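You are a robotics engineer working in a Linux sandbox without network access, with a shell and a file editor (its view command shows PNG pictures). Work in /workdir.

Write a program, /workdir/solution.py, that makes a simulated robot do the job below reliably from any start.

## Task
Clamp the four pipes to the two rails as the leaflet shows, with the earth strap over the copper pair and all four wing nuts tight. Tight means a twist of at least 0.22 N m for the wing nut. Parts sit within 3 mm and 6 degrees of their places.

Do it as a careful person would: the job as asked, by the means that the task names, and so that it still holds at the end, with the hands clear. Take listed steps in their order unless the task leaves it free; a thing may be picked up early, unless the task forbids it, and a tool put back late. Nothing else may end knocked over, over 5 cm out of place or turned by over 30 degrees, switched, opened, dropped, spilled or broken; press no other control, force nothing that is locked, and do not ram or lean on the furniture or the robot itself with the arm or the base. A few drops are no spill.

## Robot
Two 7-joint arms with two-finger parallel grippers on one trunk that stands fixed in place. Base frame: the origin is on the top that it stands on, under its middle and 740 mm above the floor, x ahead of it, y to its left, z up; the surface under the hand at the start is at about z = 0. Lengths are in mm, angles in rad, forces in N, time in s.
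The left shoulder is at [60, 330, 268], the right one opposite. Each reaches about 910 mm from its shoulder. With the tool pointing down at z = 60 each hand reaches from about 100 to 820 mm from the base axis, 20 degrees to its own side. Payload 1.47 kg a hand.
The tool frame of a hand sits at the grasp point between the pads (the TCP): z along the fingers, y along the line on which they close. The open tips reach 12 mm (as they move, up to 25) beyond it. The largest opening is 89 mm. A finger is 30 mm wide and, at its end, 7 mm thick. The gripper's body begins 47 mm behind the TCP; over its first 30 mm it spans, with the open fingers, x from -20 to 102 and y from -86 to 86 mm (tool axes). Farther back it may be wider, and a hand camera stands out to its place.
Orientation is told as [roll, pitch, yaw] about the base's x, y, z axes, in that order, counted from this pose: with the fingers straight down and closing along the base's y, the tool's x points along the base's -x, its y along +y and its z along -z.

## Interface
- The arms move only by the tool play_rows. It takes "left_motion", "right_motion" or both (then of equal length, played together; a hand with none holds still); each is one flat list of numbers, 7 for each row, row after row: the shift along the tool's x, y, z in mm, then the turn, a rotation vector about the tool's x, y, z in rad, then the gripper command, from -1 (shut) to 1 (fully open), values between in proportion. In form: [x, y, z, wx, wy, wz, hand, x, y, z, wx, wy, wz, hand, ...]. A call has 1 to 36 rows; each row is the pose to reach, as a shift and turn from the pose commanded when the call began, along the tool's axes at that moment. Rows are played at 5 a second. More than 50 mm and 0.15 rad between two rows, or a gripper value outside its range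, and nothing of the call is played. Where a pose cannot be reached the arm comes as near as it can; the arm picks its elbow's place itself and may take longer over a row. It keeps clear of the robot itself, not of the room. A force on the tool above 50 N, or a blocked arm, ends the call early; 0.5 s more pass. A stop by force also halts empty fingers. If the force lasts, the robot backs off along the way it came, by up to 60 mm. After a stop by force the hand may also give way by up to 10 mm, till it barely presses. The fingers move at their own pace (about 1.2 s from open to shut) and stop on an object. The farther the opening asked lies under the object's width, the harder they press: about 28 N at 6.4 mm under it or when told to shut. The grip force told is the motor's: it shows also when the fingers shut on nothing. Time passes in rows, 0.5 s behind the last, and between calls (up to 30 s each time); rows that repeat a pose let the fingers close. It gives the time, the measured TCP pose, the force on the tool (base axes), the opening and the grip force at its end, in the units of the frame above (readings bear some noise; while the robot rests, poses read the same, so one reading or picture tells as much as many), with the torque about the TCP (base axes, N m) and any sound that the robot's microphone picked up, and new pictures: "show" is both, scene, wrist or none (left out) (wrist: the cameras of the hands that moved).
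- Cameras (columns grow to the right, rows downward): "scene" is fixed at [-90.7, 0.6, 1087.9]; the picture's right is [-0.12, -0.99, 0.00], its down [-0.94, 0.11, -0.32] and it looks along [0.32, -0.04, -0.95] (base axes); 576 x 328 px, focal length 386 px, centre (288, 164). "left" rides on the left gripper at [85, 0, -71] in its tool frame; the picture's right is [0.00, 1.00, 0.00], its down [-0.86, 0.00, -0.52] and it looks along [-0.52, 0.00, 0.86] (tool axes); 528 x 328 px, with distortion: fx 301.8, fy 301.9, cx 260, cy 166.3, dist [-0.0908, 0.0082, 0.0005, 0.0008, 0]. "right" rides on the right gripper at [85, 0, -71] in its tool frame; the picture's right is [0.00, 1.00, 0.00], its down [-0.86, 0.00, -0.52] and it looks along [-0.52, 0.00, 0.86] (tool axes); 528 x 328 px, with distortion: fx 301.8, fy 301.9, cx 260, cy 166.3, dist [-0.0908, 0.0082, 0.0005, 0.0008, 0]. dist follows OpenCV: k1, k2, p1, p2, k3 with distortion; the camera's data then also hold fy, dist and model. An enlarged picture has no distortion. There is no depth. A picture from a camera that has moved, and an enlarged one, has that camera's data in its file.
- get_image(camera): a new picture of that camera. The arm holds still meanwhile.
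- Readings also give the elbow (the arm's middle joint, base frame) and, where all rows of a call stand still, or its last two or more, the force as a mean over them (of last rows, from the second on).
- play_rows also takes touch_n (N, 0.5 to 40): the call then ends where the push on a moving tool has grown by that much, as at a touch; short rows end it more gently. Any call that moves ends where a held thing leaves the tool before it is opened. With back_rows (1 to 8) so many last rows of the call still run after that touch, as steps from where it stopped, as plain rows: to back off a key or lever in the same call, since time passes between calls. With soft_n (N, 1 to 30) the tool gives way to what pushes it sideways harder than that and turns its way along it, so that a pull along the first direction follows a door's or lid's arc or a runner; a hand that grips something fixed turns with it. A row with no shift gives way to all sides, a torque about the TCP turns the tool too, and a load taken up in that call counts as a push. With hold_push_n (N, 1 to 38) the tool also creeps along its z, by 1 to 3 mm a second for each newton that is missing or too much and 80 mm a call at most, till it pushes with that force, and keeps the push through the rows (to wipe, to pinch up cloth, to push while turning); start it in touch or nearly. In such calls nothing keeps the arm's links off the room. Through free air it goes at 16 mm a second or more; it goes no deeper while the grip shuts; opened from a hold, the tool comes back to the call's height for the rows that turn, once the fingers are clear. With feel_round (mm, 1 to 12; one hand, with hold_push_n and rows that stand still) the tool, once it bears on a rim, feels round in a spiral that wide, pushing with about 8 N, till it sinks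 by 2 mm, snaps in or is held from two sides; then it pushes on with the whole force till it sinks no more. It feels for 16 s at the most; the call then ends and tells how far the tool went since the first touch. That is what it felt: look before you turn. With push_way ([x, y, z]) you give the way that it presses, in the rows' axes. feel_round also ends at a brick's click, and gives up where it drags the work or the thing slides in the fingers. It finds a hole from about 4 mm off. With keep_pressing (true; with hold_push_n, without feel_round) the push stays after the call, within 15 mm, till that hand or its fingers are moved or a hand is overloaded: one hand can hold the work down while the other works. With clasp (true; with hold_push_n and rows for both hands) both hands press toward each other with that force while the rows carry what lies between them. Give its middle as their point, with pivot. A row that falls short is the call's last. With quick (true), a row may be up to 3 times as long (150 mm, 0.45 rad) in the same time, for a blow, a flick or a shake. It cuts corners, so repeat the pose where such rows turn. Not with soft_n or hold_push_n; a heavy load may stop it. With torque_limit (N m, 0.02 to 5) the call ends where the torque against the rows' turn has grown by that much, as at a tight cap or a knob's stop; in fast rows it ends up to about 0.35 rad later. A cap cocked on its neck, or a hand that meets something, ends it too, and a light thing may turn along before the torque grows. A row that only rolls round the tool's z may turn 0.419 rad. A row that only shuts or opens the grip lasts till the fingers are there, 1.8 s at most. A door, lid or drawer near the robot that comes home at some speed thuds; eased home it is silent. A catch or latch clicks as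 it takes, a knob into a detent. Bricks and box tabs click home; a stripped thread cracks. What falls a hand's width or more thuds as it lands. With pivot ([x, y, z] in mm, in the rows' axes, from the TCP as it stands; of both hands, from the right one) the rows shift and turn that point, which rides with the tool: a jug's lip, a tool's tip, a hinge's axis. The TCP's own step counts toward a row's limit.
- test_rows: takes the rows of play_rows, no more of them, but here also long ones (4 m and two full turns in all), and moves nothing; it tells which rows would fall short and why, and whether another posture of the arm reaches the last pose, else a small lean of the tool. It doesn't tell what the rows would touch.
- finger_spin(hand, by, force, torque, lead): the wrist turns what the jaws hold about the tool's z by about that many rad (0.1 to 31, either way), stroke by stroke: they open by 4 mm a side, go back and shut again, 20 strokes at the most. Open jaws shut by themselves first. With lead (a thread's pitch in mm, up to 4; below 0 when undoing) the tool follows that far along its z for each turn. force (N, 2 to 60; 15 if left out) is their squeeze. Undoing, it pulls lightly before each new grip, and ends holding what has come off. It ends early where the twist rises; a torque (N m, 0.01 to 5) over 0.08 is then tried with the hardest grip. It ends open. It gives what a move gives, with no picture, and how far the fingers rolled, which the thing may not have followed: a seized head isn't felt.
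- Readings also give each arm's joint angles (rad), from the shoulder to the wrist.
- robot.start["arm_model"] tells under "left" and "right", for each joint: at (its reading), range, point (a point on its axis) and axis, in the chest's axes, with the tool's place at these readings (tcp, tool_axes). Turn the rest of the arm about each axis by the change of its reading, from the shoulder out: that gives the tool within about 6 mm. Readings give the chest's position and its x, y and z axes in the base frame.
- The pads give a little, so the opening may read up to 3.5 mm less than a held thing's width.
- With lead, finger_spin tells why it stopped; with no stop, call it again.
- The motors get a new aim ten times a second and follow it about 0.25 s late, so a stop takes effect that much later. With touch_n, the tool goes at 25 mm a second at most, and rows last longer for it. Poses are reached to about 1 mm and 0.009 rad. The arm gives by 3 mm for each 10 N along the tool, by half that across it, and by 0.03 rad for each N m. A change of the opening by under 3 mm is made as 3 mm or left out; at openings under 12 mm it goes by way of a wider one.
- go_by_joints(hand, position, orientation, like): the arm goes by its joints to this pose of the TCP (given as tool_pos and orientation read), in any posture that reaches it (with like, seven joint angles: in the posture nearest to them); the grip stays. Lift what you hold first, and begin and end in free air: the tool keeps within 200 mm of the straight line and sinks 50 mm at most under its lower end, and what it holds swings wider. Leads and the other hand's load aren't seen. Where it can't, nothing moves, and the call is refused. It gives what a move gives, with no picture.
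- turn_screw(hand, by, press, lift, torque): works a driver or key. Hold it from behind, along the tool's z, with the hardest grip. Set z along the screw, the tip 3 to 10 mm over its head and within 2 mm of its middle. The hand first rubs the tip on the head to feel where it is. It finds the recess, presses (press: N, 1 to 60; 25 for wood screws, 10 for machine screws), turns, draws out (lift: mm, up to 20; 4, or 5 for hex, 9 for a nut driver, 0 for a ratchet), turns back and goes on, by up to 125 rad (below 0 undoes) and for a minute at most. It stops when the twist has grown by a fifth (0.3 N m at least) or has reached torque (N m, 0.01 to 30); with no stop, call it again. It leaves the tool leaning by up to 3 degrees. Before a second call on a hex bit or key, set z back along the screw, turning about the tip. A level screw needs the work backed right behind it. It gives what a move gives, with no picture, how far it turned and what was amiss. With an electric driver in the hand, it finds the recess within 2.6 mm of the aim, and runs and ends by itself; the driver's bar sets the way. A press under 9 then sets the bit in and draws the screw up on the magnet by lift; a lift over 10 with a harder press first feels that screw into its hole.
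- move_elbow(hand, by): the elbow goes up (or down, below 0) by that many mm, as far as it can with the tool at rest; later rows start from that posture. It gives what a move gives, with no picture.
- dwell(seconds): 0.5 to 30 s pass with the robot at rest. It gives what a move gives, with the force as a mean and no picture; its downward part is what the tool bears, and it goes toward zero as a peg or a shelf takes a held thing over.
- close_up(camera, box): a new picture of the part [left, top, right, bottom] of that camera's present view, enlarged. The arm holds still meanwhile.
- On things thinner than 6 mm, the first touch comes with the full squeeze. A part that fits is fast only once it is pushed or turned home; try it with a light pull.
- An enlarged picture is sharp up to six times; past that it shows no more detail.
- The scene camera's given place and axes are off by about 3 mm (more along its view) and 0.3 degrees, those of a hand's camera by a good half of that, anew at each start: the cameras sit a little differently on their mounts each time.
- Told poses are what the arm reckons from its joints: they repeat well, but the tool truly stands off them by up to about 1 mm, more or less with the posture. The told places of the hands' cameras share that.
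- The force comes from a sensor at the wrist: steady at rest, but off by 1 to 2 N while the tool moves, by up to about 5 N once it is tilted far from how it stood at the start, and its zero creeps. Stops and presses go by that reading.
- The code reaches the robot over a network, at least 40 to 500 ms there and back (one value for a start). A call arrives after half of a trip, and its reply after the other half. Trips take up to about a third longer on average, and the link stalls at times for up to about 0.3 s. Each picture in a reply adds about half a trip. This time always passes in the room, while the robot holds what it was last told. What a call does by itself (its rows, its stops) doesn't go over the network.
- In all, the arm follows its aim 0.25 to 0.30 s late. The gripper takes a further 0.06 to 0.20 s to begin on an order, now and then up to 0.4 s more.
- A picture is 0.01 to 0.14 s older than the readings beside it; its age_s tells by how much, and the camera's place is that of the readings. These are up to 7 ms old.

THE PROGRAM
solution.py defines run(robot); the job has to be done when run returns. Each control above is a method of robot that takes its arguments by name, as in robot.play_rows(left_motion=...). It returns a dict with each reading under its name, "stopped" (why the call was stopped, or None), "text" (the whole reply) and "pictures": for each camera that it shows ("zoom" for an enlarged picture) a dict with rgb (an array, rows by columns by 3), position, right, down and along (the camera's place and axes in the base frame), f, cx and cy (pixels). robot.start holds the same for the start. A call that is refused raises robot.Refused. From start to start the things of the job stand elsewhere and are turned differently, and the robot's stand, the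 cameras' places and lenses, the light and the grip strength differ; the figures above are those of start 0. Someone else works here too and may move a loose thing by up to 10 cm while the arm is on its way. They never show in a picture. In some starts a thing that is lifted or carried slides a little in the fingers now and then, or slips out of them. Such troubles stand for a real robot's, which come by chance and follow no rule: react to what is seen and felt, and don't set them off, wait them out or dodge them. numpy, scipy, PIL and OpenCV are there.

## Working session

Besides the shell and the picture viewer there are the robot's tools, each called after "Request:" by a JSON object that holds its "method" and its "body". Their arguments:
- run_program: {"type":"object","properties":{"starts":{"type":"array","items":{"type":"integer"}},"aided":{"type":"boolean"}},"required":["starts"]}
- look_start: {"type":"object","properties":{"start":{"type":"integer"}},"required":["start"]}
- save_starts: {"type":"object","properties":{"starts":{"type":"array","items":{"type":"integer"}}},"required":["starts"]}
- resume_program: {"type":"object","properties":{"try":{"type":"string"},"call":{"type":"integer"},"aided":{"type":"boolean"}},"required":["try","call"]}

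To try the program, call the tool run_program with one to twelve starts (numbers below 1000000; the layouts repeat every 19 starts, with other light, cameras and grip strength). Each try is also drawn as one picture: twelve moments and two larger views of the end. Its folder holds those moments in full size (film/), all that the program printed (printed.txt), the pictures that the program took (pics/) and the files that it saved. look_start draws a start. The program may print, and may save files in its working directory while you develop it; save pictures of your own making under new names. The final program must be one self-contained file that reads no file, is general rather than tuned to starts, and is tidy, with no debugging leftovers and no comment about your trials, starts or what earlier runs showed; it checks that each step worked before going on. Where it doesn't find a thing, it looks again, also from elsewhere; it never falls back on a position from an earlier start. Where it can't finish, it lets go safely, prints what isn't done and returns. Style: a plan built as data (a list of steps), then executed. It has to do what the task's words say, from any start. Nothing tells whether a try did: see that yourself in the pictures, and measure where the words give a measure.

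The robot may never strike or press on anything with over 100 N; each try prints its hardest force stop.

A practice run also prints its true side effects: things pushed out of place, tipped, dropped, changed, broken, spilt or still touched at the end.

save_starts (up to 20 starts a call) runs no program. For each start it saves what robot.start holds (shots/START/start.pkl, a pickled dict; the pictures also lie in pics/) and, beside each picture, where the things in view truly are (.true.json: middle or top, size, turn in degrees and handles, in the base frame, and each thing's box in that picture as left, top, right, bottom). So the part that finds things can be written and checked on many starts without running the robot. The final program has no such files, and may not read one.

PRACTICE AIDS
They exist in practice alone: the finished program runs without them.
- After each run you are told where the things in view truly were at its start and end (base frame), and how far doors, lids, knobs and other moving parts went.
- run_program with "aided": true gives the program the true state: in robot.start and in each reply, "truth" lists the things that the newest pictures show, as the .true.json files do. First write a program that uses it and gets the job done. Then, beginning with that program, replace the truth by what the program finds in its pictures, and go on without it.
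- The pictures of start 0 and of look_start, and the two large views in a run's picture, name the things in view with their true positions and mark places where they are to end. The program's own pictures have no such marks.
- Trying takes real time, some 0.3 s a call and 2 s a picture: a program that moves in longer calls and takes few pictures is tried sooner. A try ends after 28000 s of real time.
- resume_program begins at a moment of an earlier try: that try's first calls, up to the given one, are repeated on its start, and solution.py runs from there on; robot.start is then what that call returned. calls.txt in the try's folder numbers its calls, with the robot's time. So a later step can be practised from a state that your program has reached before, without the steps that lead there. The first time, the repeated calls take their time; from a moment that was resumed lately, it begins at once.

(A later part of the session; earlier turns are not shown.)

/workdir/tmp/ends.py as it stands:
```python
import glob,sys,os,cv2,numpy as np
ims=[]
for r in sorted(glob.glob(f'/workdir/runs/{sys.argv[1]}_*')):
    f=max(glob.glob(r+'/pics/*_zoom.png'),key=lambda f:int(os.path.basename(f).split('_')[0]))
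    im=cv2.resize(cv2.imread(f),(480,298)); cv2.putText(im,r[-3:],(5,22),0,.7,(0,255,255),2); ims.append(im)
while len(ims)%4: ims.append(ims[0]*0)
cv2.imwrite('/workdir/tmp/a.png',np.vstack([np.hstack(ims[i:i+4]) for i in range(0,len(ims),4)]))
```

View /workdir/tmp/a.png

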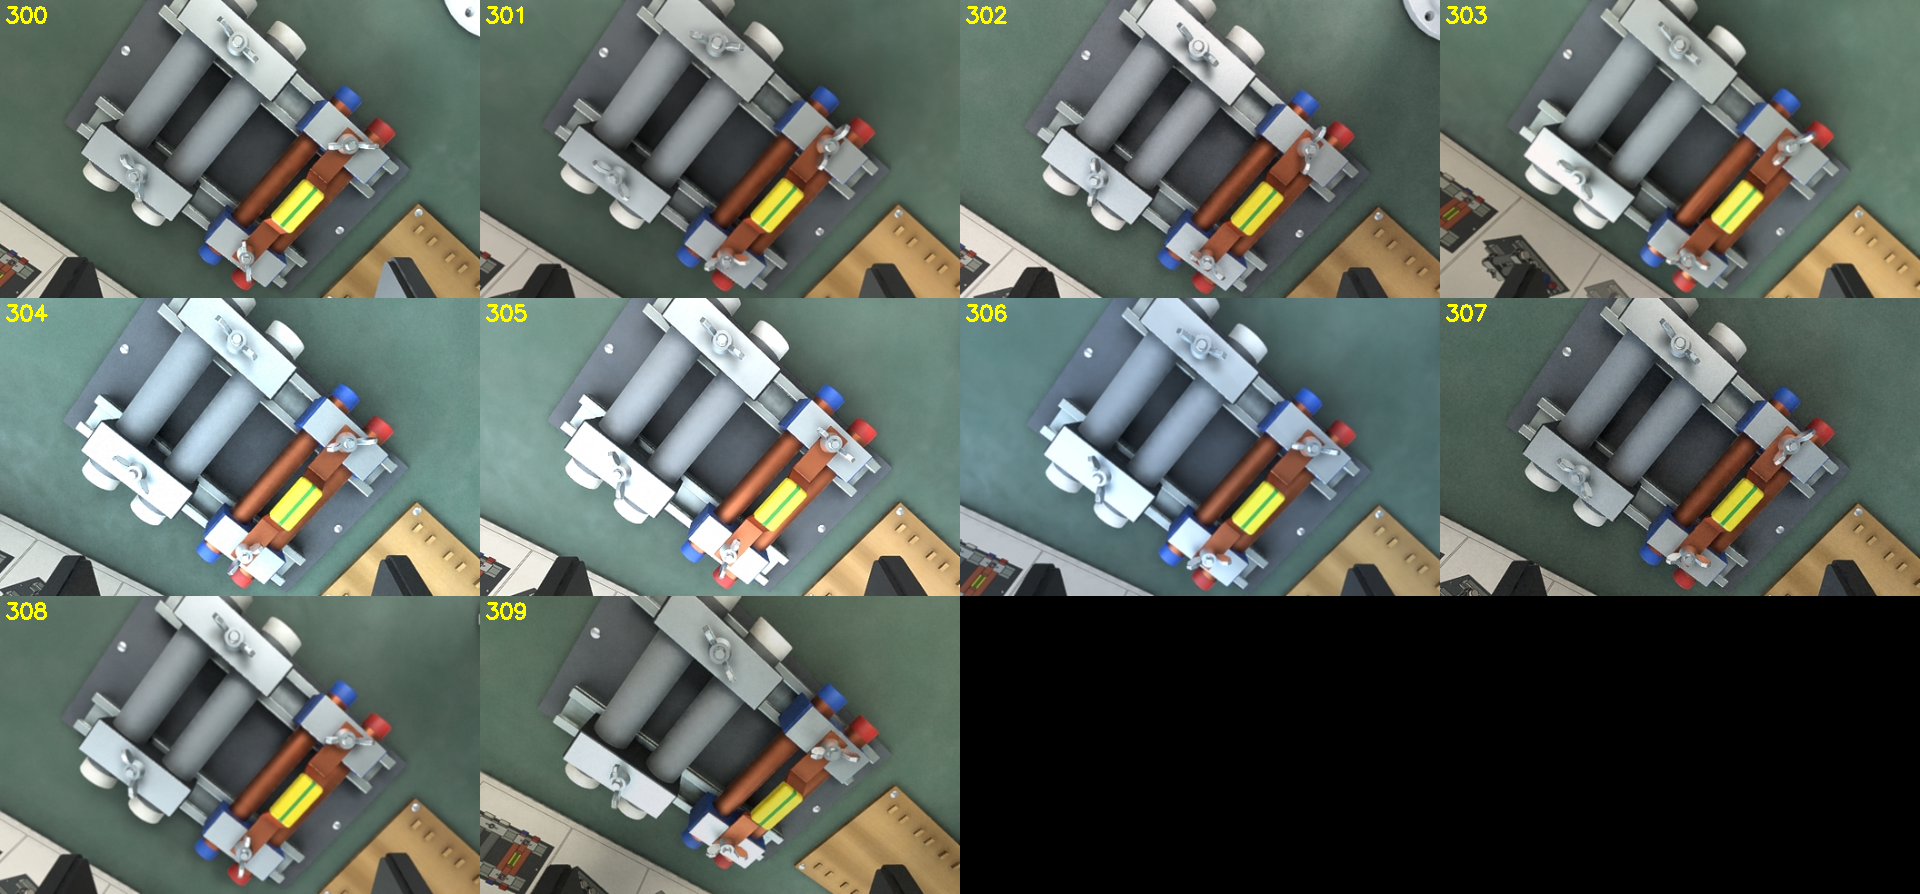

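Request:
{"method": "run_program", "body": {"starts": [310,311,312,313,314,315,316,317,318]}}

```text
start 310: the program ran to its end; ended at 1908 s after 1215 calls; force stops 0; side effects: none; picture: runs/081_start310/film.png
truly, at the start (base frame, mm): small clamp saddle middle [363.0, -620.0, 11.0], turned 82.0 degrees; small clamp top middle [242.0, -729.0, 11.0], turned -28.0 degrees; hot copper pipe middle [290.0, -47.0, 17.0], turned -90.0 degrees; small clamp saddle middle [389.0, -518.0, 11.0], turned 96.0 degrees; small clamp top middle [62.0, -457.0, 11.0], turned 32.0 degrees; cold copper pipe middle [290.0, 3.0, 17.0], turned -90.0 degrees; large clamp saddle middle [41.0, -680.0, 14.0], turned -102.0 degrees; large clamp top middle [213.0, -565.0, 13.0], turned -123.0 degrees; waste pipe middle [290.0, 58.0, 22.0], turned -90.0 degrees; large clamp saddle middle [485.0, -520.0, 14.0], turned -168.0 degrees; large clamp top middle [487.0, -668.0, 13.0], turned 62.0 degrees; waste pipe middle [290.0, 119.0, 22.0], turned -90.0 degrees; earth strap middle [160.0, -255.0, 10.0], turned 92.0 degrees; wing nut middle [154.0, -144.0, 7.0], turned -10.0 degrees; wing nut middle [405.0, -253.0, 6.0], turned 178.0 degrees; wing nut middle [291.0, -97.0, 6.0], turned 168.0 degrees
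truly, at the end (base frame, mm): small clamp saddle middle [226.0, -198.0, 32.0], turned -90.0 degrees; small clamp top middle [225.0, -198.0, 53.0], turned 90.0 degrees; hot copper pipe middle [291.0, -177.0, 43.0], turned -90.0 degrees; small clamp saddle middle [356.0, -198.0, 32.0], turned -90.0 degrees; small clamp top middle [355.0, -198.0, 54.0], turned 90.0 degrees; cold copper pipe middle [291.0, -219.0, 43.0], turned -90.0 degrees; large clamp saddle middle [226.0, -315.0, 35.0], turned -90.0 degrees; large clamp top middle [356.0, -316.0, 61.0], turned 90.0 degrees; waste pipe middle [290.0, -342.0, 48.0], turned -90.0 degrees; large clamp saddle middle [356.0, -315.0, 35.0], turned -90.0 degrees; large clamp top middle [226.0, -316.0, 61.0], turned 90.0 degrees; waste pipe middle [291.0, -290.0, 48.0], turned -90.0 degrees; earth strap middle [290.0, -199.0, 74.0], turned -180.0 degrees; wing nut middle [225.0, -198.0, 77.0], turned 171.0 degrees; wing nut middle [355.0, -316.0, 84.0], turned 76.0 degrees; wing nut middle [225.0, -316.0, 84.0], turned -109.0 degrees
done: small saddle on the near rail
done: small saddle on the far rail
done: large saddle on the near rail
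done: large saddle on the far rail
room beside the plate: the wing nut slipped out of the fingers
done: room beside the plate
done: hot pipe in the left grooves
done: cold pipe in the right grooves
done: waste pipe in the left grooves
done: waste pipe in the right grooves
done: small top on the near rail
done: small top on the far rail
done: large top on the near rail
done: large top on the far rail
done: earth strap over the copper pair
done: wing nut on the near small top
done: wing nut on the near small top tight
done: wing nut on the far small top
done: wing nut on the far small top tight
done: wing nut on the near large top
done: wing nut on the near large top tight
done: wing nut on the far large top
done: wing nut on the far large top tight
done: a last look at the work

start 311: the program ran to its end; ended at 1688 s after 896 calls; force stops 0; side effects: none; picture: runs/081_start311/film.png
truly, at the start (base frame, mm): small clamp saddle middle [112.0, -30.0, 11.0], turned 10.0 degrees; small clamp top middle [395.0, -168.0, 11.0], turned 168.0 degrees; hot copper pipe middle [340.0, 303.0, 17.0], turned -90.0 degrees; small clamp saddle middle [523.0, -280.0, 11.0], turned -125.0 degrees; small clamp top middle [440.0, -98.0, 11.0], turned -151.0 degrees; cold copper pipe middle [340.0, 353.0, 17.0], turned -90.0 degrees; large clamp top middle [297.0, -244.0, 13.0], turned 99.0 degrees; waste pipe middle [340.0, 408.0, 22.0], turned -90.0 degrees; large clamp saddle middle [149.0, -141.0, 14.0], turned 99.0 degrees; large clamp top middle [404.0, -266.0, 13.0], turned 23.0 degrees; waste pipe middle [340.0, 469.0, 22.0], turned -90.0 degrees; earth strap middle [171.0, 489.0, 10.0], turned 73.0 degrees; wing nut middle [166.0, 364.0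, 7.0], turned 126.0 degrees; wing nut middle [290.0, -111.0, 7.0], turned 130.0 degrees; wing nut middle [129.0, 39.0, 7.0], turned 33.0 degrees; wing nut middle [195.0, 185.0, 7.0], turned 63.0 degrees
truly, at the end (base frame, mm): small clamp saddle middle [276.0, 152.0, 32.0], turned 90.0 degrees; small clamp top middle [275.0, 153.0, 54.0], turned -90.0 degrees; hot copper pipe middle [341.0, 173.0, 43.0], turned -90.0 degrees; small clamp saddle middle [405.0, 152.0, 32.0], turned 90.0 degrees; small clamp top middle [406.0, 152.0, 53.0], turned 90.0 degrees; cold copper pipe middle [341.0, 131.0, 43.0], turned -90.0 degrees; large clamp saddle middle [406.0, 35.0, 35.0], turned -90.0 degrees; large clamp top middle [406.0, 35.0, 61.0], turned 90.0 degrees; waste pipe middle [341.0, 9.0, 48.0], turned -90.0 degrees; large clamp saddle middle [275.0, 35.0, 35.0], turned 90.0 degrees; large clamp top middle [276.0, 35.0, 61.0], turned 90.0 degrees; waste pipe middle [341.0, 61.0, 48.0], turned -90.0 degrees; earth strap middle [340.0, 152.0, 74.0], turned 0.0 degrees; wing nut middle [405.0, 34.0, 84.0], turned -149.0 degrees; wing nut middle [405.0, 152.0, 77.0], turned -5.0 degrees; wing nut middle [275.0, 34.0, 84.0], turned -94.0 degrees
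done: small saddle on the near rail
done: small saddle on the far rail
done: large saddle on the near rail
done: large saddle on the far rail
done: room beside the plate
done: hot pipe in the left grooves
done: cold pipe in the right grooves
done: waste pipe in the left grooves
done: waste pipe in the right grooves
done: small top on the near rail
done: small top on the far rail
done: large top on the near rail
done: large top on the far rail
done: earth strap over the copper pair
done: wing nut on the near small top
done: wing nut on the near small top tight
done: wing nut on the far small top
done: wing nut on the far small top tight
done: wing nut on the near large top
done: wing nut on the near large top tight
done: wing nut on the far large top
done: wing nut on the far large top tight
done: a last look at the work

start 312: the program ran to its end; ended at 1628 s after 901 calls; force stops 0; side effects: none; picture: runs/081_start312/film.png
truly, at the start (base frame, mm): small clamp saddle middle [196.0, -202.0, 11.0], turned -94.0 degrees; small clamp top middle [281.0, -536.0, 11.0], turned 137.0 degrees; hot copper pipe middle [340.0, 103.0, 17.0], turned -90.0 degrees; small clamp saddle middle [421.0, -578.0, 11.0], turned 156.0 degrees; small clamp top middle [450.0, -301.0, 11.0], turned -29.0 degrees; cold copper pipe middle [340.0, 153.0, 17.0], turned -90.0 degrees; large clamp saddle middle [219.0, -391.0, 14.0], turned 154.0 degrees; large clamp top middle [327.0, -359.0, 13.0], turned -75.0 degrees; waste pipe middle [340.0, 208.0, 22.0], turned -90.0 degrees; large clamp saddle middle [582.0, -450.0, 14.0], turned 40.0 degrees; large clamp top middle [415.0, -409.0, 13.0], turned -99.0 degrees; waste pipe middle [340.0, 269.0, 22.0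], turned -90.0 degrees; earth strap middle [124.0, 112.0, 10.0], turned 136.0 degrees; wing nut middle [42.0, -230.0, 7.0], turned -128.0 degrees; wing nut middle [153.0, -74.0, 7.0], turned -42.0 degrees; wing nut middle [86.0, -76.0, 7.0], turned -148.0 degrees
truly, at the end (base frame, mm): small clamp saddle middle [405.0, -48.0, 32.0], turned -90.0 degrees; small clamp top middle [275.0, -48.0, 53.0], turned -90.0 degrees; hot copper pipe middle [340.0, -27.0, 43.0], turned -90.0 degrees; small clamp saddle middle [275.0, -48.0, 32.0], turned -90.0 degrees; small clamp top middle [406.0, -48.0, 53.0], turned 90.0 degrees; cold copper pipe middle [341.0, -69.0, 43.0], turned -90.0 degrees; large clamp saddle middle [406.0, -166.0, 35.0], turned -90.0 degrees; large clamp top middle [275.0, -166.0, 61.0], turned 90.0 degrees; waste pipe middle [340.0, -192.0, 48.0], turned -90.0 degrees; large clamp saddle middle [276.0, -166.0, 35.0], turned 90.0 degrees; large clamp top middle [405.0, -166.0, 61.0], turned 90.0 degrees; waste pipe middle [341.0, -140.0, 48.0], turned -90.0 degrees; earth strap middle [341.0, -48.0, 74.0], turned 0.0 degrees; wing nut middle [405.0, -166.0, 84.0], turned 77.0 degrees; wing nut middle [275.0, -48.0, 77.0], turned -107.0 degrees; wing nut middle [405.0, -48.0, 77.0], turned -151.0 degrees
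done: small saddle on the near rail
done: small saddle on the far rail
done: large saddle on the near rail
done: large saddle on the far rail
done: room beside the plate
done: hot pipe in the left grooves
done: cold pipe in the right grooves
done: waste pipe in the left grooves
done: waste pipe in the right grooves
done: small top on the near rail
small top on the far rail: the fingers shut on 0 mm instead of 30 mm
small top on the far rail: the small top isn't where it was seen
done: small top on the far rail
done: large top on the near rail
done: large top on the far rail
done: earth strap over the copper pair
done: wing nut on the near small top
done: wing nut on the near small top tight
done: wing nut on the far small top
done: wing nut on the far small top tight
done: wing nut on the near large top
done: wing nut on the near large top tight
done: wing nut on the far large top
done: wing nut on the far large top tight
done: a last look at the work

start 313: the program ran to its end; ended at 1797 s after 968 calls; force stops 0; side effects: none; picture: runs/081_start313/film.png
truly, at the start (base frame, mm): small clamp saddle middle [180.0, 115.0, 11.0], turned 111.0 degrees; small clamp top middle [222.0, -105.0, 11.0], turned -35.0 degrees; hot copper pipe middle [340.0, 403.0, 17.0], turned -90.0 degrees; small clamp saddle middle [111.0, 103.0, 11.0], turned -77.0 degrees; small clamp top middle [104.0, -141.0, 11.0], turned -32.0 degrees; cold copper pipe middle [340.0, 453.0, 17.0], turned -90.0 degrees; large clamp saddle middle [209.0, -2.0, 14.0], turned -7.0 degrees; large clamp top middle [354.0, -140.0, 13.0], turned -79.0 degrees; waste pipe middle [340.0, 508.0, 22.0], turned -90.0 degrees; large clamp saddle middle [204.0, -288.0, 14.0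], turned 175.0 degrees; large clamp top middle [495.0, -170.0, 13.0], turned 11.0 degrees; waste pipe middle [340.0, 569.0, 22.0], turned -90.0 degrees; earth strap middle [148.0, 487.0, 10.0], turned -133.0 degrees; wing nut middle [193.0, 234.0, 7.0], turned 6.0 degrees; wing nut middle [476.0, 219.0, 7.0], turned -172.0 degrees; wing nut middle [128.0, 246.0, 7.0], turned -162.0 degrees
truly, at the end (base frame, mm): small clamp saddle middle [405.0, 251.0, 32.0], turned 90.0 degrees; small clamp top middle [406.0, 251.0, 54.0], turned -90.0 degrees; hot copper pipe middle [340.0, 272.0, 43.0], turned -90.0 degrees; small clamp saddle middle [275.0, 251.0, 32.0], turned -90.0 degrees; small clamp top middle [275.0, 251.0, 53.0], turned -90.0 degrees; cold copper pipe middle [340.0, 230.0, 43.0], turned -90.0 degrees; large clamp saddle middle [405.0, 134.0, 35.0], turned -90.0 degrees; large clamp top middle [275.0, 134.0, 61.0], turned -90.0 degrees; waste pipe middle [341.0, 160.0, 48.0], turned -90.0 degrees; large clamp saddle middle [275.0, 134.0, 35.0], turned 90.0 degrees; large clamp top middle [405.0, 134.0, 61.0], turned 90.0 degrees; waste pipe middle [341.0, 108.0, 48.0], turned -90.0 degrees; earth strap middle [339.0, 251.0, 74.0], turned -180.0 degrees; wing nut middle [405.0, 134.0, 84.0], turned -103.0 degrees; wing nut middle [275.0, 252.0, 77.0], turned 176.0 degrees; wing nut middle [405.0, 252.0, 77.0], turned -75.0 degrees
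done: small saddle on the near rail
done: small saddle on the far rail
large saddle on the near rail: the fingers shut on 0 mm instead of 30 mm
done: large saddle on the near rail
large saddle on the far rail: the large saddle isn't where it was seen
done: large saddle on the far rail
done: room beside the plate
done: hot pipe in the left grooves
done: cold pipe in the right grooves
done: waste pipe in the left grooves
done: waste pipe in the right grooves
done: small top on the near rail
done: small top on the far rail
done: large top on the near rail
done: large top on the far rail
done: earth strap over the copper pair
done: wing nut on the near small top
done: wing nut on the near small top tight
done: wing nut on the far small top
done: wing nut on the far small top tight
done: wing nut on the near large top
done: wing nut on the near large top tight
done: wing nut on the far large top
done: wing nut on the far large top tight
done: a last look at the work

start 314: the program ran to its end; ended at 1591 s after 919 calls; force stops 0; side effects: none; picture: runs/081_start314/film.png
truly, at the start (base frame, mm): small clamp saddle middle [424.0, -291.0, 11.0], turned 22.0 degrees; small clamp top middle [324.0, -285.0, 11.0], turned -54.0 degrees; hot copper pipe middle [340.0, 153.0, 17.0], turned -90.0 degrees; small clamp saddle middle [165.0, -157.0, 11.0], turned -90.0 degrees; small clamp top middle [310.0, -393.0, 11.0], turned -138.0 degrees; cold copper pipe middle [340.0, 203.0, 17.0], turned -90.0 degrees; large clamp saddle middle [264.0, -515.0, 14.0], turned 126.0 degrees; large clamp top middle [540.0, -326.0, 13.0], turned -127.0 degrees; waste pipe middle [340.0, 258.0, 22.0], turned -90.0 degrees; large clamp top middle [410.0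, -420.0, 13.0], turned -86.0 degrees; waste pipe middle [340.0, 319.0, 22.0], turned -90.0 degrees; earth strap middle [135.0, 210.0, 10.0], turned -105.0 degrees; wing nut middle [488.0, 11.0, 7.0], turned 100.0 degrees; wing nut middle [83.0, -146.0, 7.0], turned 8.0 degrees; wing nut middle [125.0, -58.0, 7.0], turned 17.0 degrees; wing nut middle [460.0, -89.0, 7.0], turned 76.0 degrees
truly, at the end (base frame, mm): small clamp saddle middle [405.0, 3.0, 32.0], turned 90.0 degrees; small clamp top middle [275.0, 2.0, 53.0], turned 90.0 degrees; hot copper pipe middle [341.0, 23.0, 43.0], turned -90.0 degrees; small clamp saddle middle [276.0, 2.0, 32.0], turned -90.0 degrees; small clamp top middle [405.0, 3.0, 54.0], turned -89.0 degrees; cold copper pipe middle [341.0, -19.0, 43.0], turned -90.0 degrees; large clamp saddle middle [406.0, -115.0, 35.0], turned -90.0 degrees; large clamp top middle [405.0, -115.0, 61.0], turned -90.0 degrees; waste pipe middle [340.0, -141.0, 48.0], turned -90.0 degrees; large clamp saddle middle [276.0, -115.0, 35.0], turned 90.0 degrees; large clamp top middle [274.0, -115.0, 61.0], turned 90.0 degrees; waste pipe middle [340.0, -89.0, 48.0], turned -90.0 degrees; earth strap middle [340.0, 2.0, 74.0], turned -179.0 degrees; wing nut middle [405.0, 2.0, 77.0], turned -100.0 degrees; wing nut middle [405.0, -116.0, 84.0], turned 78.0 degrees; wing nut middle [275.0, -116.0, 84.0], turned 88.0 degrees
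done: small saddle on the near rail
done: small saddle on the far rail
large saddle on the near rail: the fingers shut on 0 mm instead of 30 mm
done: large saddle on the near rail
large saddle on the far rail: the large saddle isn't where it was seen
done: large saddle on the far rail
done: room beside the plate
done: hot pipe in the left grooves
done: cold pipe in the right grooves
done: waste pipe in the left grooves
done: waste pipe in the right grooves
done: small top on the near rail
done: small top on the far rail
done: large top on the near rail
done: large top on the far rail
done: earth strap over the copper pair
done: wing nut on the near small top
done: wing nut on the near small top tight
done: wing nut on the far small top
done: wing nut on the far small top tight
done: wing nut on the near large top
done: wing nut on the near large top tight
done: wing nut on the far large top
done: wing nut on the far large top tight
done: a last look at the work

start 315: the program ran to its end; ended at 1846 s after 906 calls; force stops 0; side effects: none; picture: runs/081_start315/film.png
truly, at the start (base frame, mm): small clamp top middle [216.0, -286.0, 11.0], turned 44.0 degrees; hot copper pipe middle [340.0, 403.0, 17.0], turned -90.0 degrees; small clamp saddle middle [308.0, 5.0, 11.0], turned -33.0 degrees; small clamp top middle [413.0, -72.0, 11.0], turned -53.0 degrees; cold copper pipe middle [340.0, 453.0, 17.0], turned -90.0 degrees; large clamp saddle middle [120.0, -75.0, 14.0], turned 45.0 degrees; large clamp top middle [378.0, -174.0, 13.0], turned -41.0 degrees; waste pipe middle [340.0, 508.0, 22.0], turned -90.0 degrees; large clamp saddle middle [219.0, -116.0, 14.0], turned -62.0 degrees; large clamp top middle [495.0, -96.0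, 13.0], turned -104.0 degrees; waste pipe middle [340.0, 569.0, 22.0], turned -90.0 degrees; earth strap middle [201.0, 350.0, 10.0], turned 86.0 degrees; wing nut middle [170.0, 492.0, 7.0], turned 36.0 degrees; wing nut middle [467.0, 338.0, 7.0], turned 95.0 degrees; wing nut middle [479.0, 108.0, 7.0], turned 112.0 degrees; wing nut middle [143.0, 127.0, 7.0], turned 95.0 degrees
truly, at the end (base frame, mm): small clamp saddle middle [275.0, 253.0, 32.0], turned 90.0 degrees; small clamp top middle [405.0, 253.0, 53.0], turned 90.0 degrees; hot copper pipe middle [341.0, 274.0, 43.0], turned -90.0 degrees; small clamp saddle middle [405.0, 253.0, 32.0], turned -90.0 degrees; small clamp top middle [276.0, 253.0, 54.0], turned -90.0 degrees; cold copper pipe middle [340.0, 232.0, 43.0], turned -90.0 degrees; large clamp saddle middle [405.0, 135.0, 35.0], turned 90.0 degrees; large clamp top middle [275.0, 135.0, 61.0], turned 90.0 degrees; waste pipe middle [340.0, 161.0, 48.0], turned -90.0 degrees; large clamp saddle middle [275.0, 134.0, 35.0], turned -90.0 degrees; large clamp top middle [405.0, 135.0, 61.0], turned -90.0 degrees; waste pipe middle [341.0, 109.0, 48.0], turned -90.0 degrees; earth strap middle [341.0, 253.0, 74.0], turned 0.0 degrees; wing nut middle [405.0, 134.0, 84.0], turned -134.0 degrees; wing nut middle [405.0, 252.0, 77.0], turned 39.0 degrees; wing nut middle [275.0, 252.0, 77.0], turned 129.0 degrees
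small saddle on the near rail: the fingers shut on 0 mm instead of 30 mm
done: small saddle on the near rail
small saddle on the far rail: the small saddle isn't where it was seen
done: small saddle on the far rail
done: large saddle on the near rail
done: large saddle on the far rail
done: room beside the plate
done: hot pipe in the left grooves
done: cold pipe in the right grooves
done: waste pipe in the left grooves
done: waste pipe in the right grooves
done: small top on the near rail
done: small top on the far rail
done: large top on the near rail
done: large top on the far rail
done: earth strap over the copper pair
done: wing nut on the near small top
done: wing nut on the near small top tight
done: wing nut on the far small top
done: wing nut on the far small top tight
done: wing nut on the near large top
done: wing nut on the near large top tight
done: wing nut on the far large top
done: wing nut on the far large top tight
done: a last look at the work

start 316: the program ran to its end; ended at 1837 s after 920 calls; force stops 0; side effects: none; picture: runs/081_start316/film.png
truly, at the start (base frame, mm): small clamp saddle middle [440.0, -332.0, 11.0], turned -50.0 degrees; small clamp top middle [299.0, -592.0, 11.0], turned -13.0 degrees; hot copper pipe middle [340.0, 103.0, 17.0], turned -90.0 degrees; small clamp saddle middle [318.0, -321.0, 11.0], turned -72.0 degrees; small clamp top middle [465.0, -187.0, 11.0], turned 104.0 degrees; cold copper pipe middle [340.0, 153.0, 17.0], turned -90.0 degrees; large clamp saddle middle [252.0, -359.0, 14.0], turned -89.0 degrees; large clamp top middle [115.0, -436.0, 13.0], turned 31.0 degrees; waste pipe middle [340.0, 208.0, 22.0], turned -90.0 degrees; large clamp saddle middle [253.0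, -458.0, 14.0], turned -26.0 degrees; large clamp top middle [565.0, -404.0, 13.0], turned 79.0 degrees; waste pipe middle [340.0, 269.0, 22.0], turned -90.0 degrees; earth strap middle [82.0, 180.0, 10.0], turned -18.0 degrees; wing nut middle [172.0, -302.0, 7.0], turned 44.0 degrees; leaflet middle [608.0, -18.0, 133.0], turned -92.0 degrees; lock bolt middle [278.0, -814.0, 32.0], turned -90.0 degrees
truly, at the end (base frame, mm): small clamp saddle middle [275.0, -47.0, 32.0], turned 90.0 degrees; small clamp top middle [405.0, -48.0, 53.0], turned 90.0 degrees; hot copper pipe middle [342.0, -27.0, 43.0], turned -90.0 degrees; small clamp saddle middle [406.0, -48.0, 32.0], turned 90.0 degrees; small clamp top middle [276.0, -47.0, 54.0], turned -90.0 degrees; cold copper pipe middle [340.0, -69.0, 43.0], turned -90.0 degrees; large clamp saddle middle [406.0, -166.0, 35.0], turned 90.0 degrees; large clamp top middle [405.0, -165.0, 61.0], turned -90.0 degrees; waste pipe middle [340.0, -191.0, 48.0], turned -90.0 degrees; large clamp saddle middle [275.0, -166.0, 35.0], turned 90.0 degrees; large clamp top middle [276.0, -165.0, 61.0], turned 90.0 degrees; waste pipe middle [340.0, -139.0, 48.0], turned -90.0 degrees; earth strap middle [341.0, -47.0, 74.0], turned 0.0 degrees; wing nut middle [275.0, -48.0, 77.0], turned 136.0 degrees; wing nut middle [405.0, -48.0, 77.0], turned 12.0 degrees; wing nut middle [275.0, -166.0, 84.0], turned -95.0 degrees
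done: small saddle on the near rail
small saddle on the far rail: the fingers shut on 0 mm instead of 30 mm
small saddle on the far rail: the small saddle isn't where it was seen
done: small saddle on the far rail
done: large saddle on the near rail
done: large saddle on the far rail
room beside the plate: the wing nut slipped out of the fingers
done: room beside the plate
done: hot pipe in the left grooves
done: cold pipe in the right grooves
done: waste pipe in the left grooves
done: waste pipe in the right grooves
done: small top on the near rail
done: small top on the far rail
done: large top on the near rail
done: large top on the far rail
earth strap over the copper pair: the earth strap slipped out of the fingers
done: earth strap over the copper pair
done: wing nut on the near small top
done: wing nut on the near small top tight
done: wing nut on the far small top
done: wing nut on the far small top tight
done: wing nut on the near large top
done: wing nut on the near large top tight
done: wing nut on the far large top
done: wing nut on the far large top tight
done: a last look at the work

start 317: the program ran to its end; ended at 1841 s after 931 calls; force stops 0; side effects: none; picture: runs/081_start317/film.png
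truly, at the start (base frame, mm): small clamp saddle middle [54.0, 153.0, 11.0], turned 65.0 degrees; hot copper pipe middle [340.0, 403.0, 17.0], turned -90.0 degrees; small clamp top middle [400.0, -53.0, 11.0], turned 59.0 degrees; cold copper pipe middle [340.0, 453.0, 17.0], turned -90.0 degrees; large clamp saddle middle [239.0, 40.0, 14.0], turned 137.0 degrees; large clamp top middle [472.0, -258.0, 13.0], turned 116.0 degrees; waste pipe middle [340.0, 508.0, 22.0], turned -90.0 degrees; large clamp top middle [358.0, -183.0, 13.0], turned -52.0 degrees; waste pipe middle [340.0, 569.0, 22.0], turned -90.0 degrees; earth strap middle [168.0, 447.0, 10.0], turned -112.0 degrees; wing nut middle [464.0, 315.0, 7.0], turned -40.0 degrees; wing nut middle [297.0, -71.0, 7.0], turned 72.0 degrees; wing nut middle [459.0, 33.0, 7.0], turned 141.0 degrees; leaflet middle [617.0, 252.0, 133.0], turned -87.0 degrees
truly, at the end (base frame, mm): small clamp saddle middle [405.0, 252.0, 32.0], turned -90.0 degrees; small clamp top middle [405.0, 252.0, 54.0], turned 90.0 degrees; hot copper pipe middle [340.0, 273.0, 43.0], turned -90.0 degrees; small clamp saddle middle [275.0, 252.0, 32.0], turned 90.0 degrees; small clamp top middle [275.0, 252.0, 53.0], turned 90.0 degrees; cold copper pipe middle [341.0, 231.0, 43.0], turned -90.0 degrees; large clamp saddle middle [405.0, 134.0, 35.0], turned 90.0 degrees; large clamp top middle [404.0, 134.0, 61.0], turned -90.0 degrees; waste pipe middle [340.0, 108.0, 48.0], turned -90.0 degrees; large clamp saddle middle [275.0, 134.0, 35.0], turned 90.0 degrees; large clamp top middle [275.0, 134.0, 61.0], turned 90.0 degrees; waste pipe middle [340.0, 160.0, 48.0], turned -90.0 degrees; earth strap middle [341.0, 252.0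, 74.0], turned -179.0 degrees; wing nut middle [405.0, 134.0, 84.0], turned -103.0 degrees; wing nut middle [405.0, 252.0, 77.0], turned 108.0 degrees; wing nut middle [275.0, 134.0, 84.0], turned 84.0 degrees
done: small saddle on the near rail
done: small saddle on the far rail
done: large saddle on the near rail
done: large saddle on the far rail
done: room beside the plate
done: hot pipe in the left grooves
done: cold pipe in the right grooves
done: waste pipe in the left grooves
done: waste pipe in the right grooves
done: small top on the near rail
done: small top on the far rail
done: large top on the near rail
done: large top on the far rail
done: earth strap over the copper pair
done: wing nut on the near small top
done: wing nut on the near small top tight
done: wing nut on the far small top
done: wing nut on the far small top tight
done: wing nut on the near large top
done: wing nut on the near large top tight
done: wing nut on the far large top
done: wing nut on the far large top tight
done: a last look at the work

start 318: the program ran to its end; ended at 3502 s after 1465 calls; force stops 0; side effects: none; picture: runs/081_start318/film.png
truly, at the start (base frame, mm): small clamp saddle middle [204.0, -448.0, 11.0], turned 99.0 degrees; small clamp top middle [46.0, -604.0, 11.0], turned 65.0 degrees; hot copper pipe middle [340.0, 3.0, 17.0], turned -90.0 degrees; small clamp saddle middle [377.0, -429.0, 11.0], turned -3.0 degrees; small clamp top middle [477.0, -558.0, 11.0], turned 96.0 degrees; cold copper pipe middle [340.0, 53.0, 17.0], turned -90.0 degrees; large clamp saddle middle [186.0, -558.0, 14.0], turned -50.0 degrees; large clamp top middle [368.0, -510.0, 13.0], turned -53.0 degrees; waste pipe middle [340.0, 108.0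, 22.0], turned -90.0 degrees; large clamp saddle middle [250.0, -690.0, 14.0], turned -144.0 degrees; large clamp top middle [424.0, -658.0, 13.0], turned -39.0 degrees; waste pipe middle [340.0, 169.0, 22.0], turned -90.0 degrees; earth strap middle [13.0, -132.0, 10.0], turned -57.0 degrees; wing nut middle [200.0, -38.0, 7.0], turned -27.0 degrees; wing nut middle [454.0, -160.0, 7.0], turned -31.0 degrees; wing nut middle [470.0, -383.0, 7.0], turned 149.0 degrees
truly, at the end (base frame, mm): small clamp saddle middle [406.0, -148.0, 32.0], turned -90.0 degrees; small clamp top middle [405.0, -148.0, 53.0], turned -90.0 degrees; hot copper pipe middle [341.0, -127.0, 43.0], turned -90.0 degrees; small clamp saddle middle [276.0, -148.0, 32.0], turned 90.0 degrees; small clamp top middle [276.0, -148.0, 54.0], turned -90.0 degrees; cold copper pipe middle [341.0, -169.0, 43.0], turned -90.0 degrees; large clamp saddle middle [276.0, -266.0, 35.0], turned 90.0 degrees; large clamp top middle [275.0, -266.0, 61.0], turned 90.0 degrees; waste pipe middle [341.0, -240.0, 48.0], turned -90.0 degrees; large clamp saddle middle [405.0, -266.0, 35.0], turned 90.0 degrees; large clamp top middle [405.0, -266.0, 61.0], turned 90.0 degrees; waste pipe middle [341.0, -292.0, 48.0], turned -90.0 degrees; earth strap middle [341.0, -147.0, 74.0], turned 0.0 degrees; wing nut middle [405.0, -148.0, 77.0], turned 48.0 degrees; wing nut middle [275.0, -266.0, 84.0], turned 86.0 degrees; wing nut middle [275.0, -148.0, 77.0], turned -48.0 degrees
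done: small saddle on the near rail
done: small saddle on the far rail
done: large saddle on the near rail
large saddle on the far rail: the large saddle slipped out of the fingers
done: large saddle on the far rail
done: room beside the plate
done: hot pipe in the left grooves
done: cold pipe in the right grooves
done: waste pipe in the left grooves
done: waste pipe in the right grooves
done: small top on the near rail
done: small top on the far rail
done: large top on the near rail
done: large top on the far rail
done: earth strap over the copper pair
wing nut on the near small top: the wing nut slipped out of the fingers
wing nut on the near small top: the wing nut slipped out of the fingers
done: wing nut on the near small top
done: wing nut on the near small top tight
wing nut on the far small top: the wing nut isn't where it was seen
wing nut on the far small top: the wing nut isn't where it was seen
wing nut on the far small top: the wing nut isn't where it was seen
wing nut on the far small top: the wing nut isn't where it was seen
done: wing nut on the far small top
done: wing nut on the far small top tight
wing nut on the near large top: the wing nut isn't where it was seen
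wing nut on the near large top: the wing nut isn't where it was seen
wing nut on the near large top: the wing nut isn't where it was seen
done: wing nut on the near large top
done: wing nut on the near large top tight
done: wing nut on the far large top
done: wing nut on the far large top tight
done: a last look at the work
```

```bash
cd /workdir; cmp solution.py tmp/final_080.py && cmp solution.py runs/081_start318/solution.py && echo same; python3 tmp/ends.py 081; for k in "slipped" "shut on 0" "met something" "isn't where"; do echo "$k: $(cat runs/08[01]_*/printed.txt | grep -c "$k") in $(grep -l "$k" runs/08[01]_*/printed.txt | wc -l) tries"; done; grep -h -v "^done" runs/08[01]_*/printed.txt | sed 's/.*: //' | sort | uniq -c; grep -c "^done" runs/08[01]_*/printed.txt | cut -d: -f2 | sort | uniq -c; grep -n "#" solution.py | grep -v "# ----" | cut -c1-140
```

```text
same
slipped: 12 in 6 tries
shut on 0: 8 in 8 tries
met something: 1 in 1 tries
isn't where: 16 in 10 tries
      1 the earth strap slipped out of the fingers
      1 the fingers met something on the way to the large top
      8 the fingers shut on 0 mm instead of 30 mm
      3 the large saddle isn't where it was seen
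      1 the large saddle slipped out of the fingers
      1 the large top isn't where it was seen
      3 the small saddle isn't where it was seen
      2 the small top isn't where it was seen
      7 the wing nut isn't where it was seen
     10 the wing nut slipped out of the fingers
     19 23
17:# Poses
99:# Kinematics
177:# One arm with its gripper and camera
380:# Shapes of the things
608:# Fitting shapes to the edges in pictures
779:# Finding things
928:PLAIN, SURE, DOUBTFUL = 0.8, 0.55, 0.3  # grades of a sighting's quality
996:    if paint == DARK:  # the flat faces of a black part may shine
1124:# The room, and the ways of an arm through it
1412:# Choosing grasps and places to put things down
1719:# Looking, fetching and putting down
2124:        if load.grip is WING_FLATS:  # too little of it shows to tell a slide along the line of sight
2186:# Mounting
2190:TIGHT, TIGHT_IF_PRISED = 0.42, 0.3  # N m; the second counts once the wings prise the fingers apart
2462:# The plan
```

View /workdir/tmp/a.png

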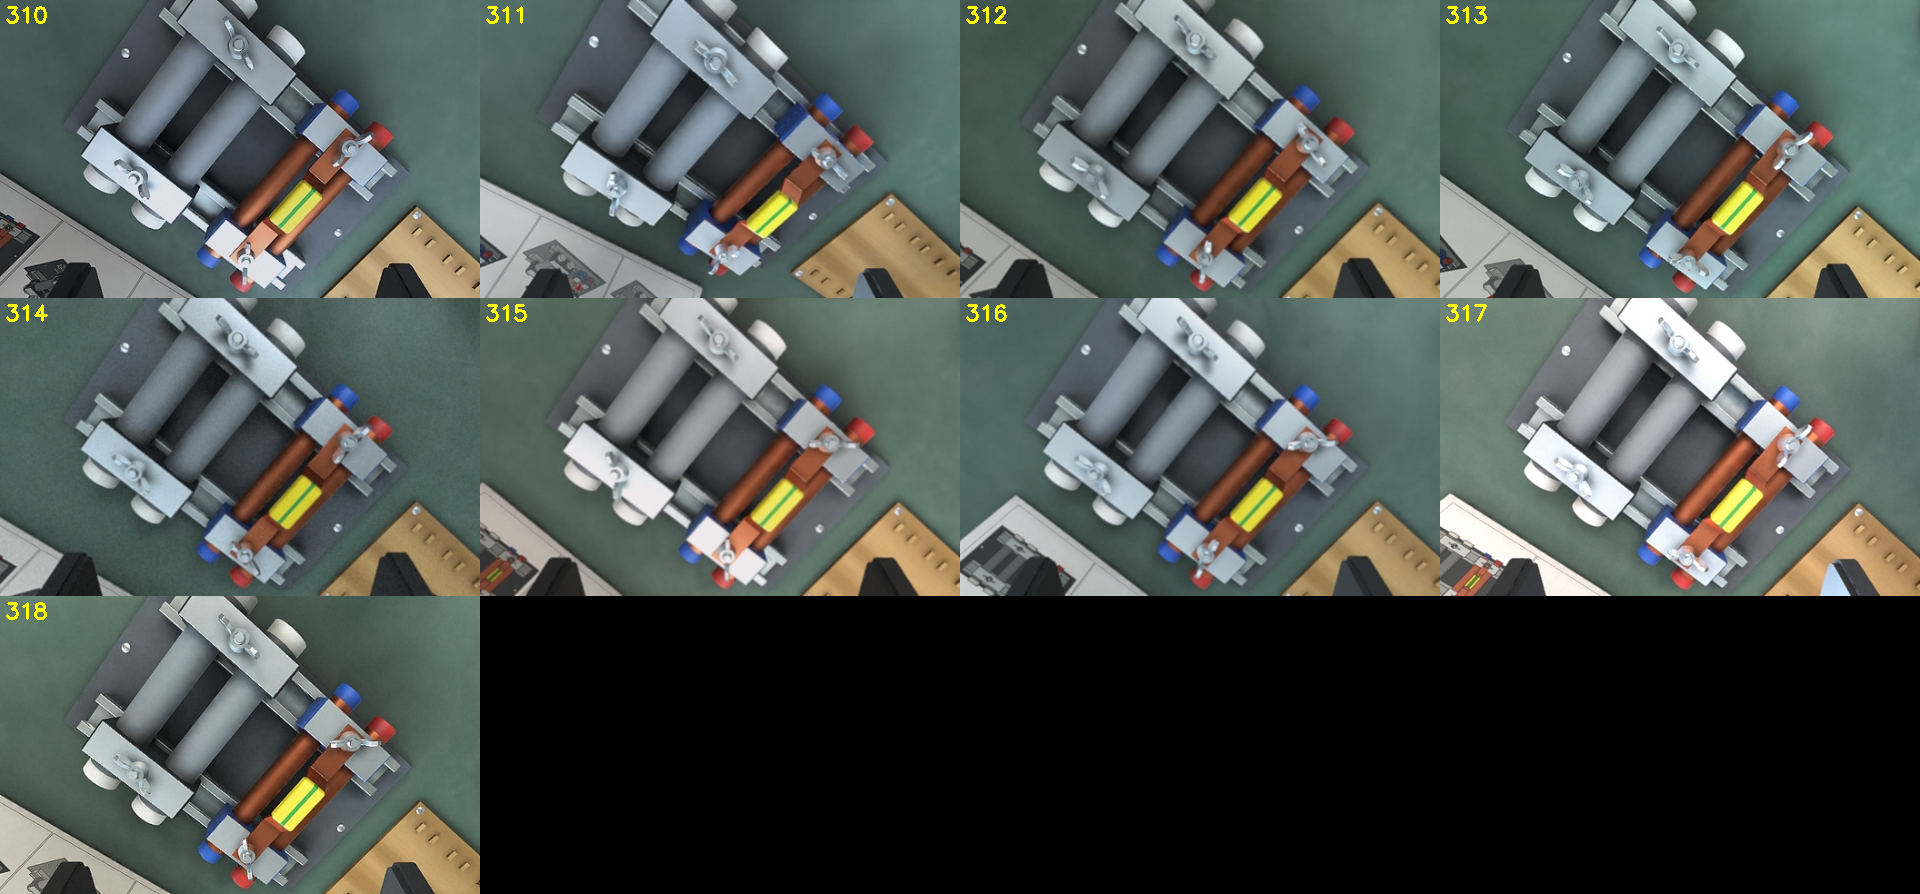

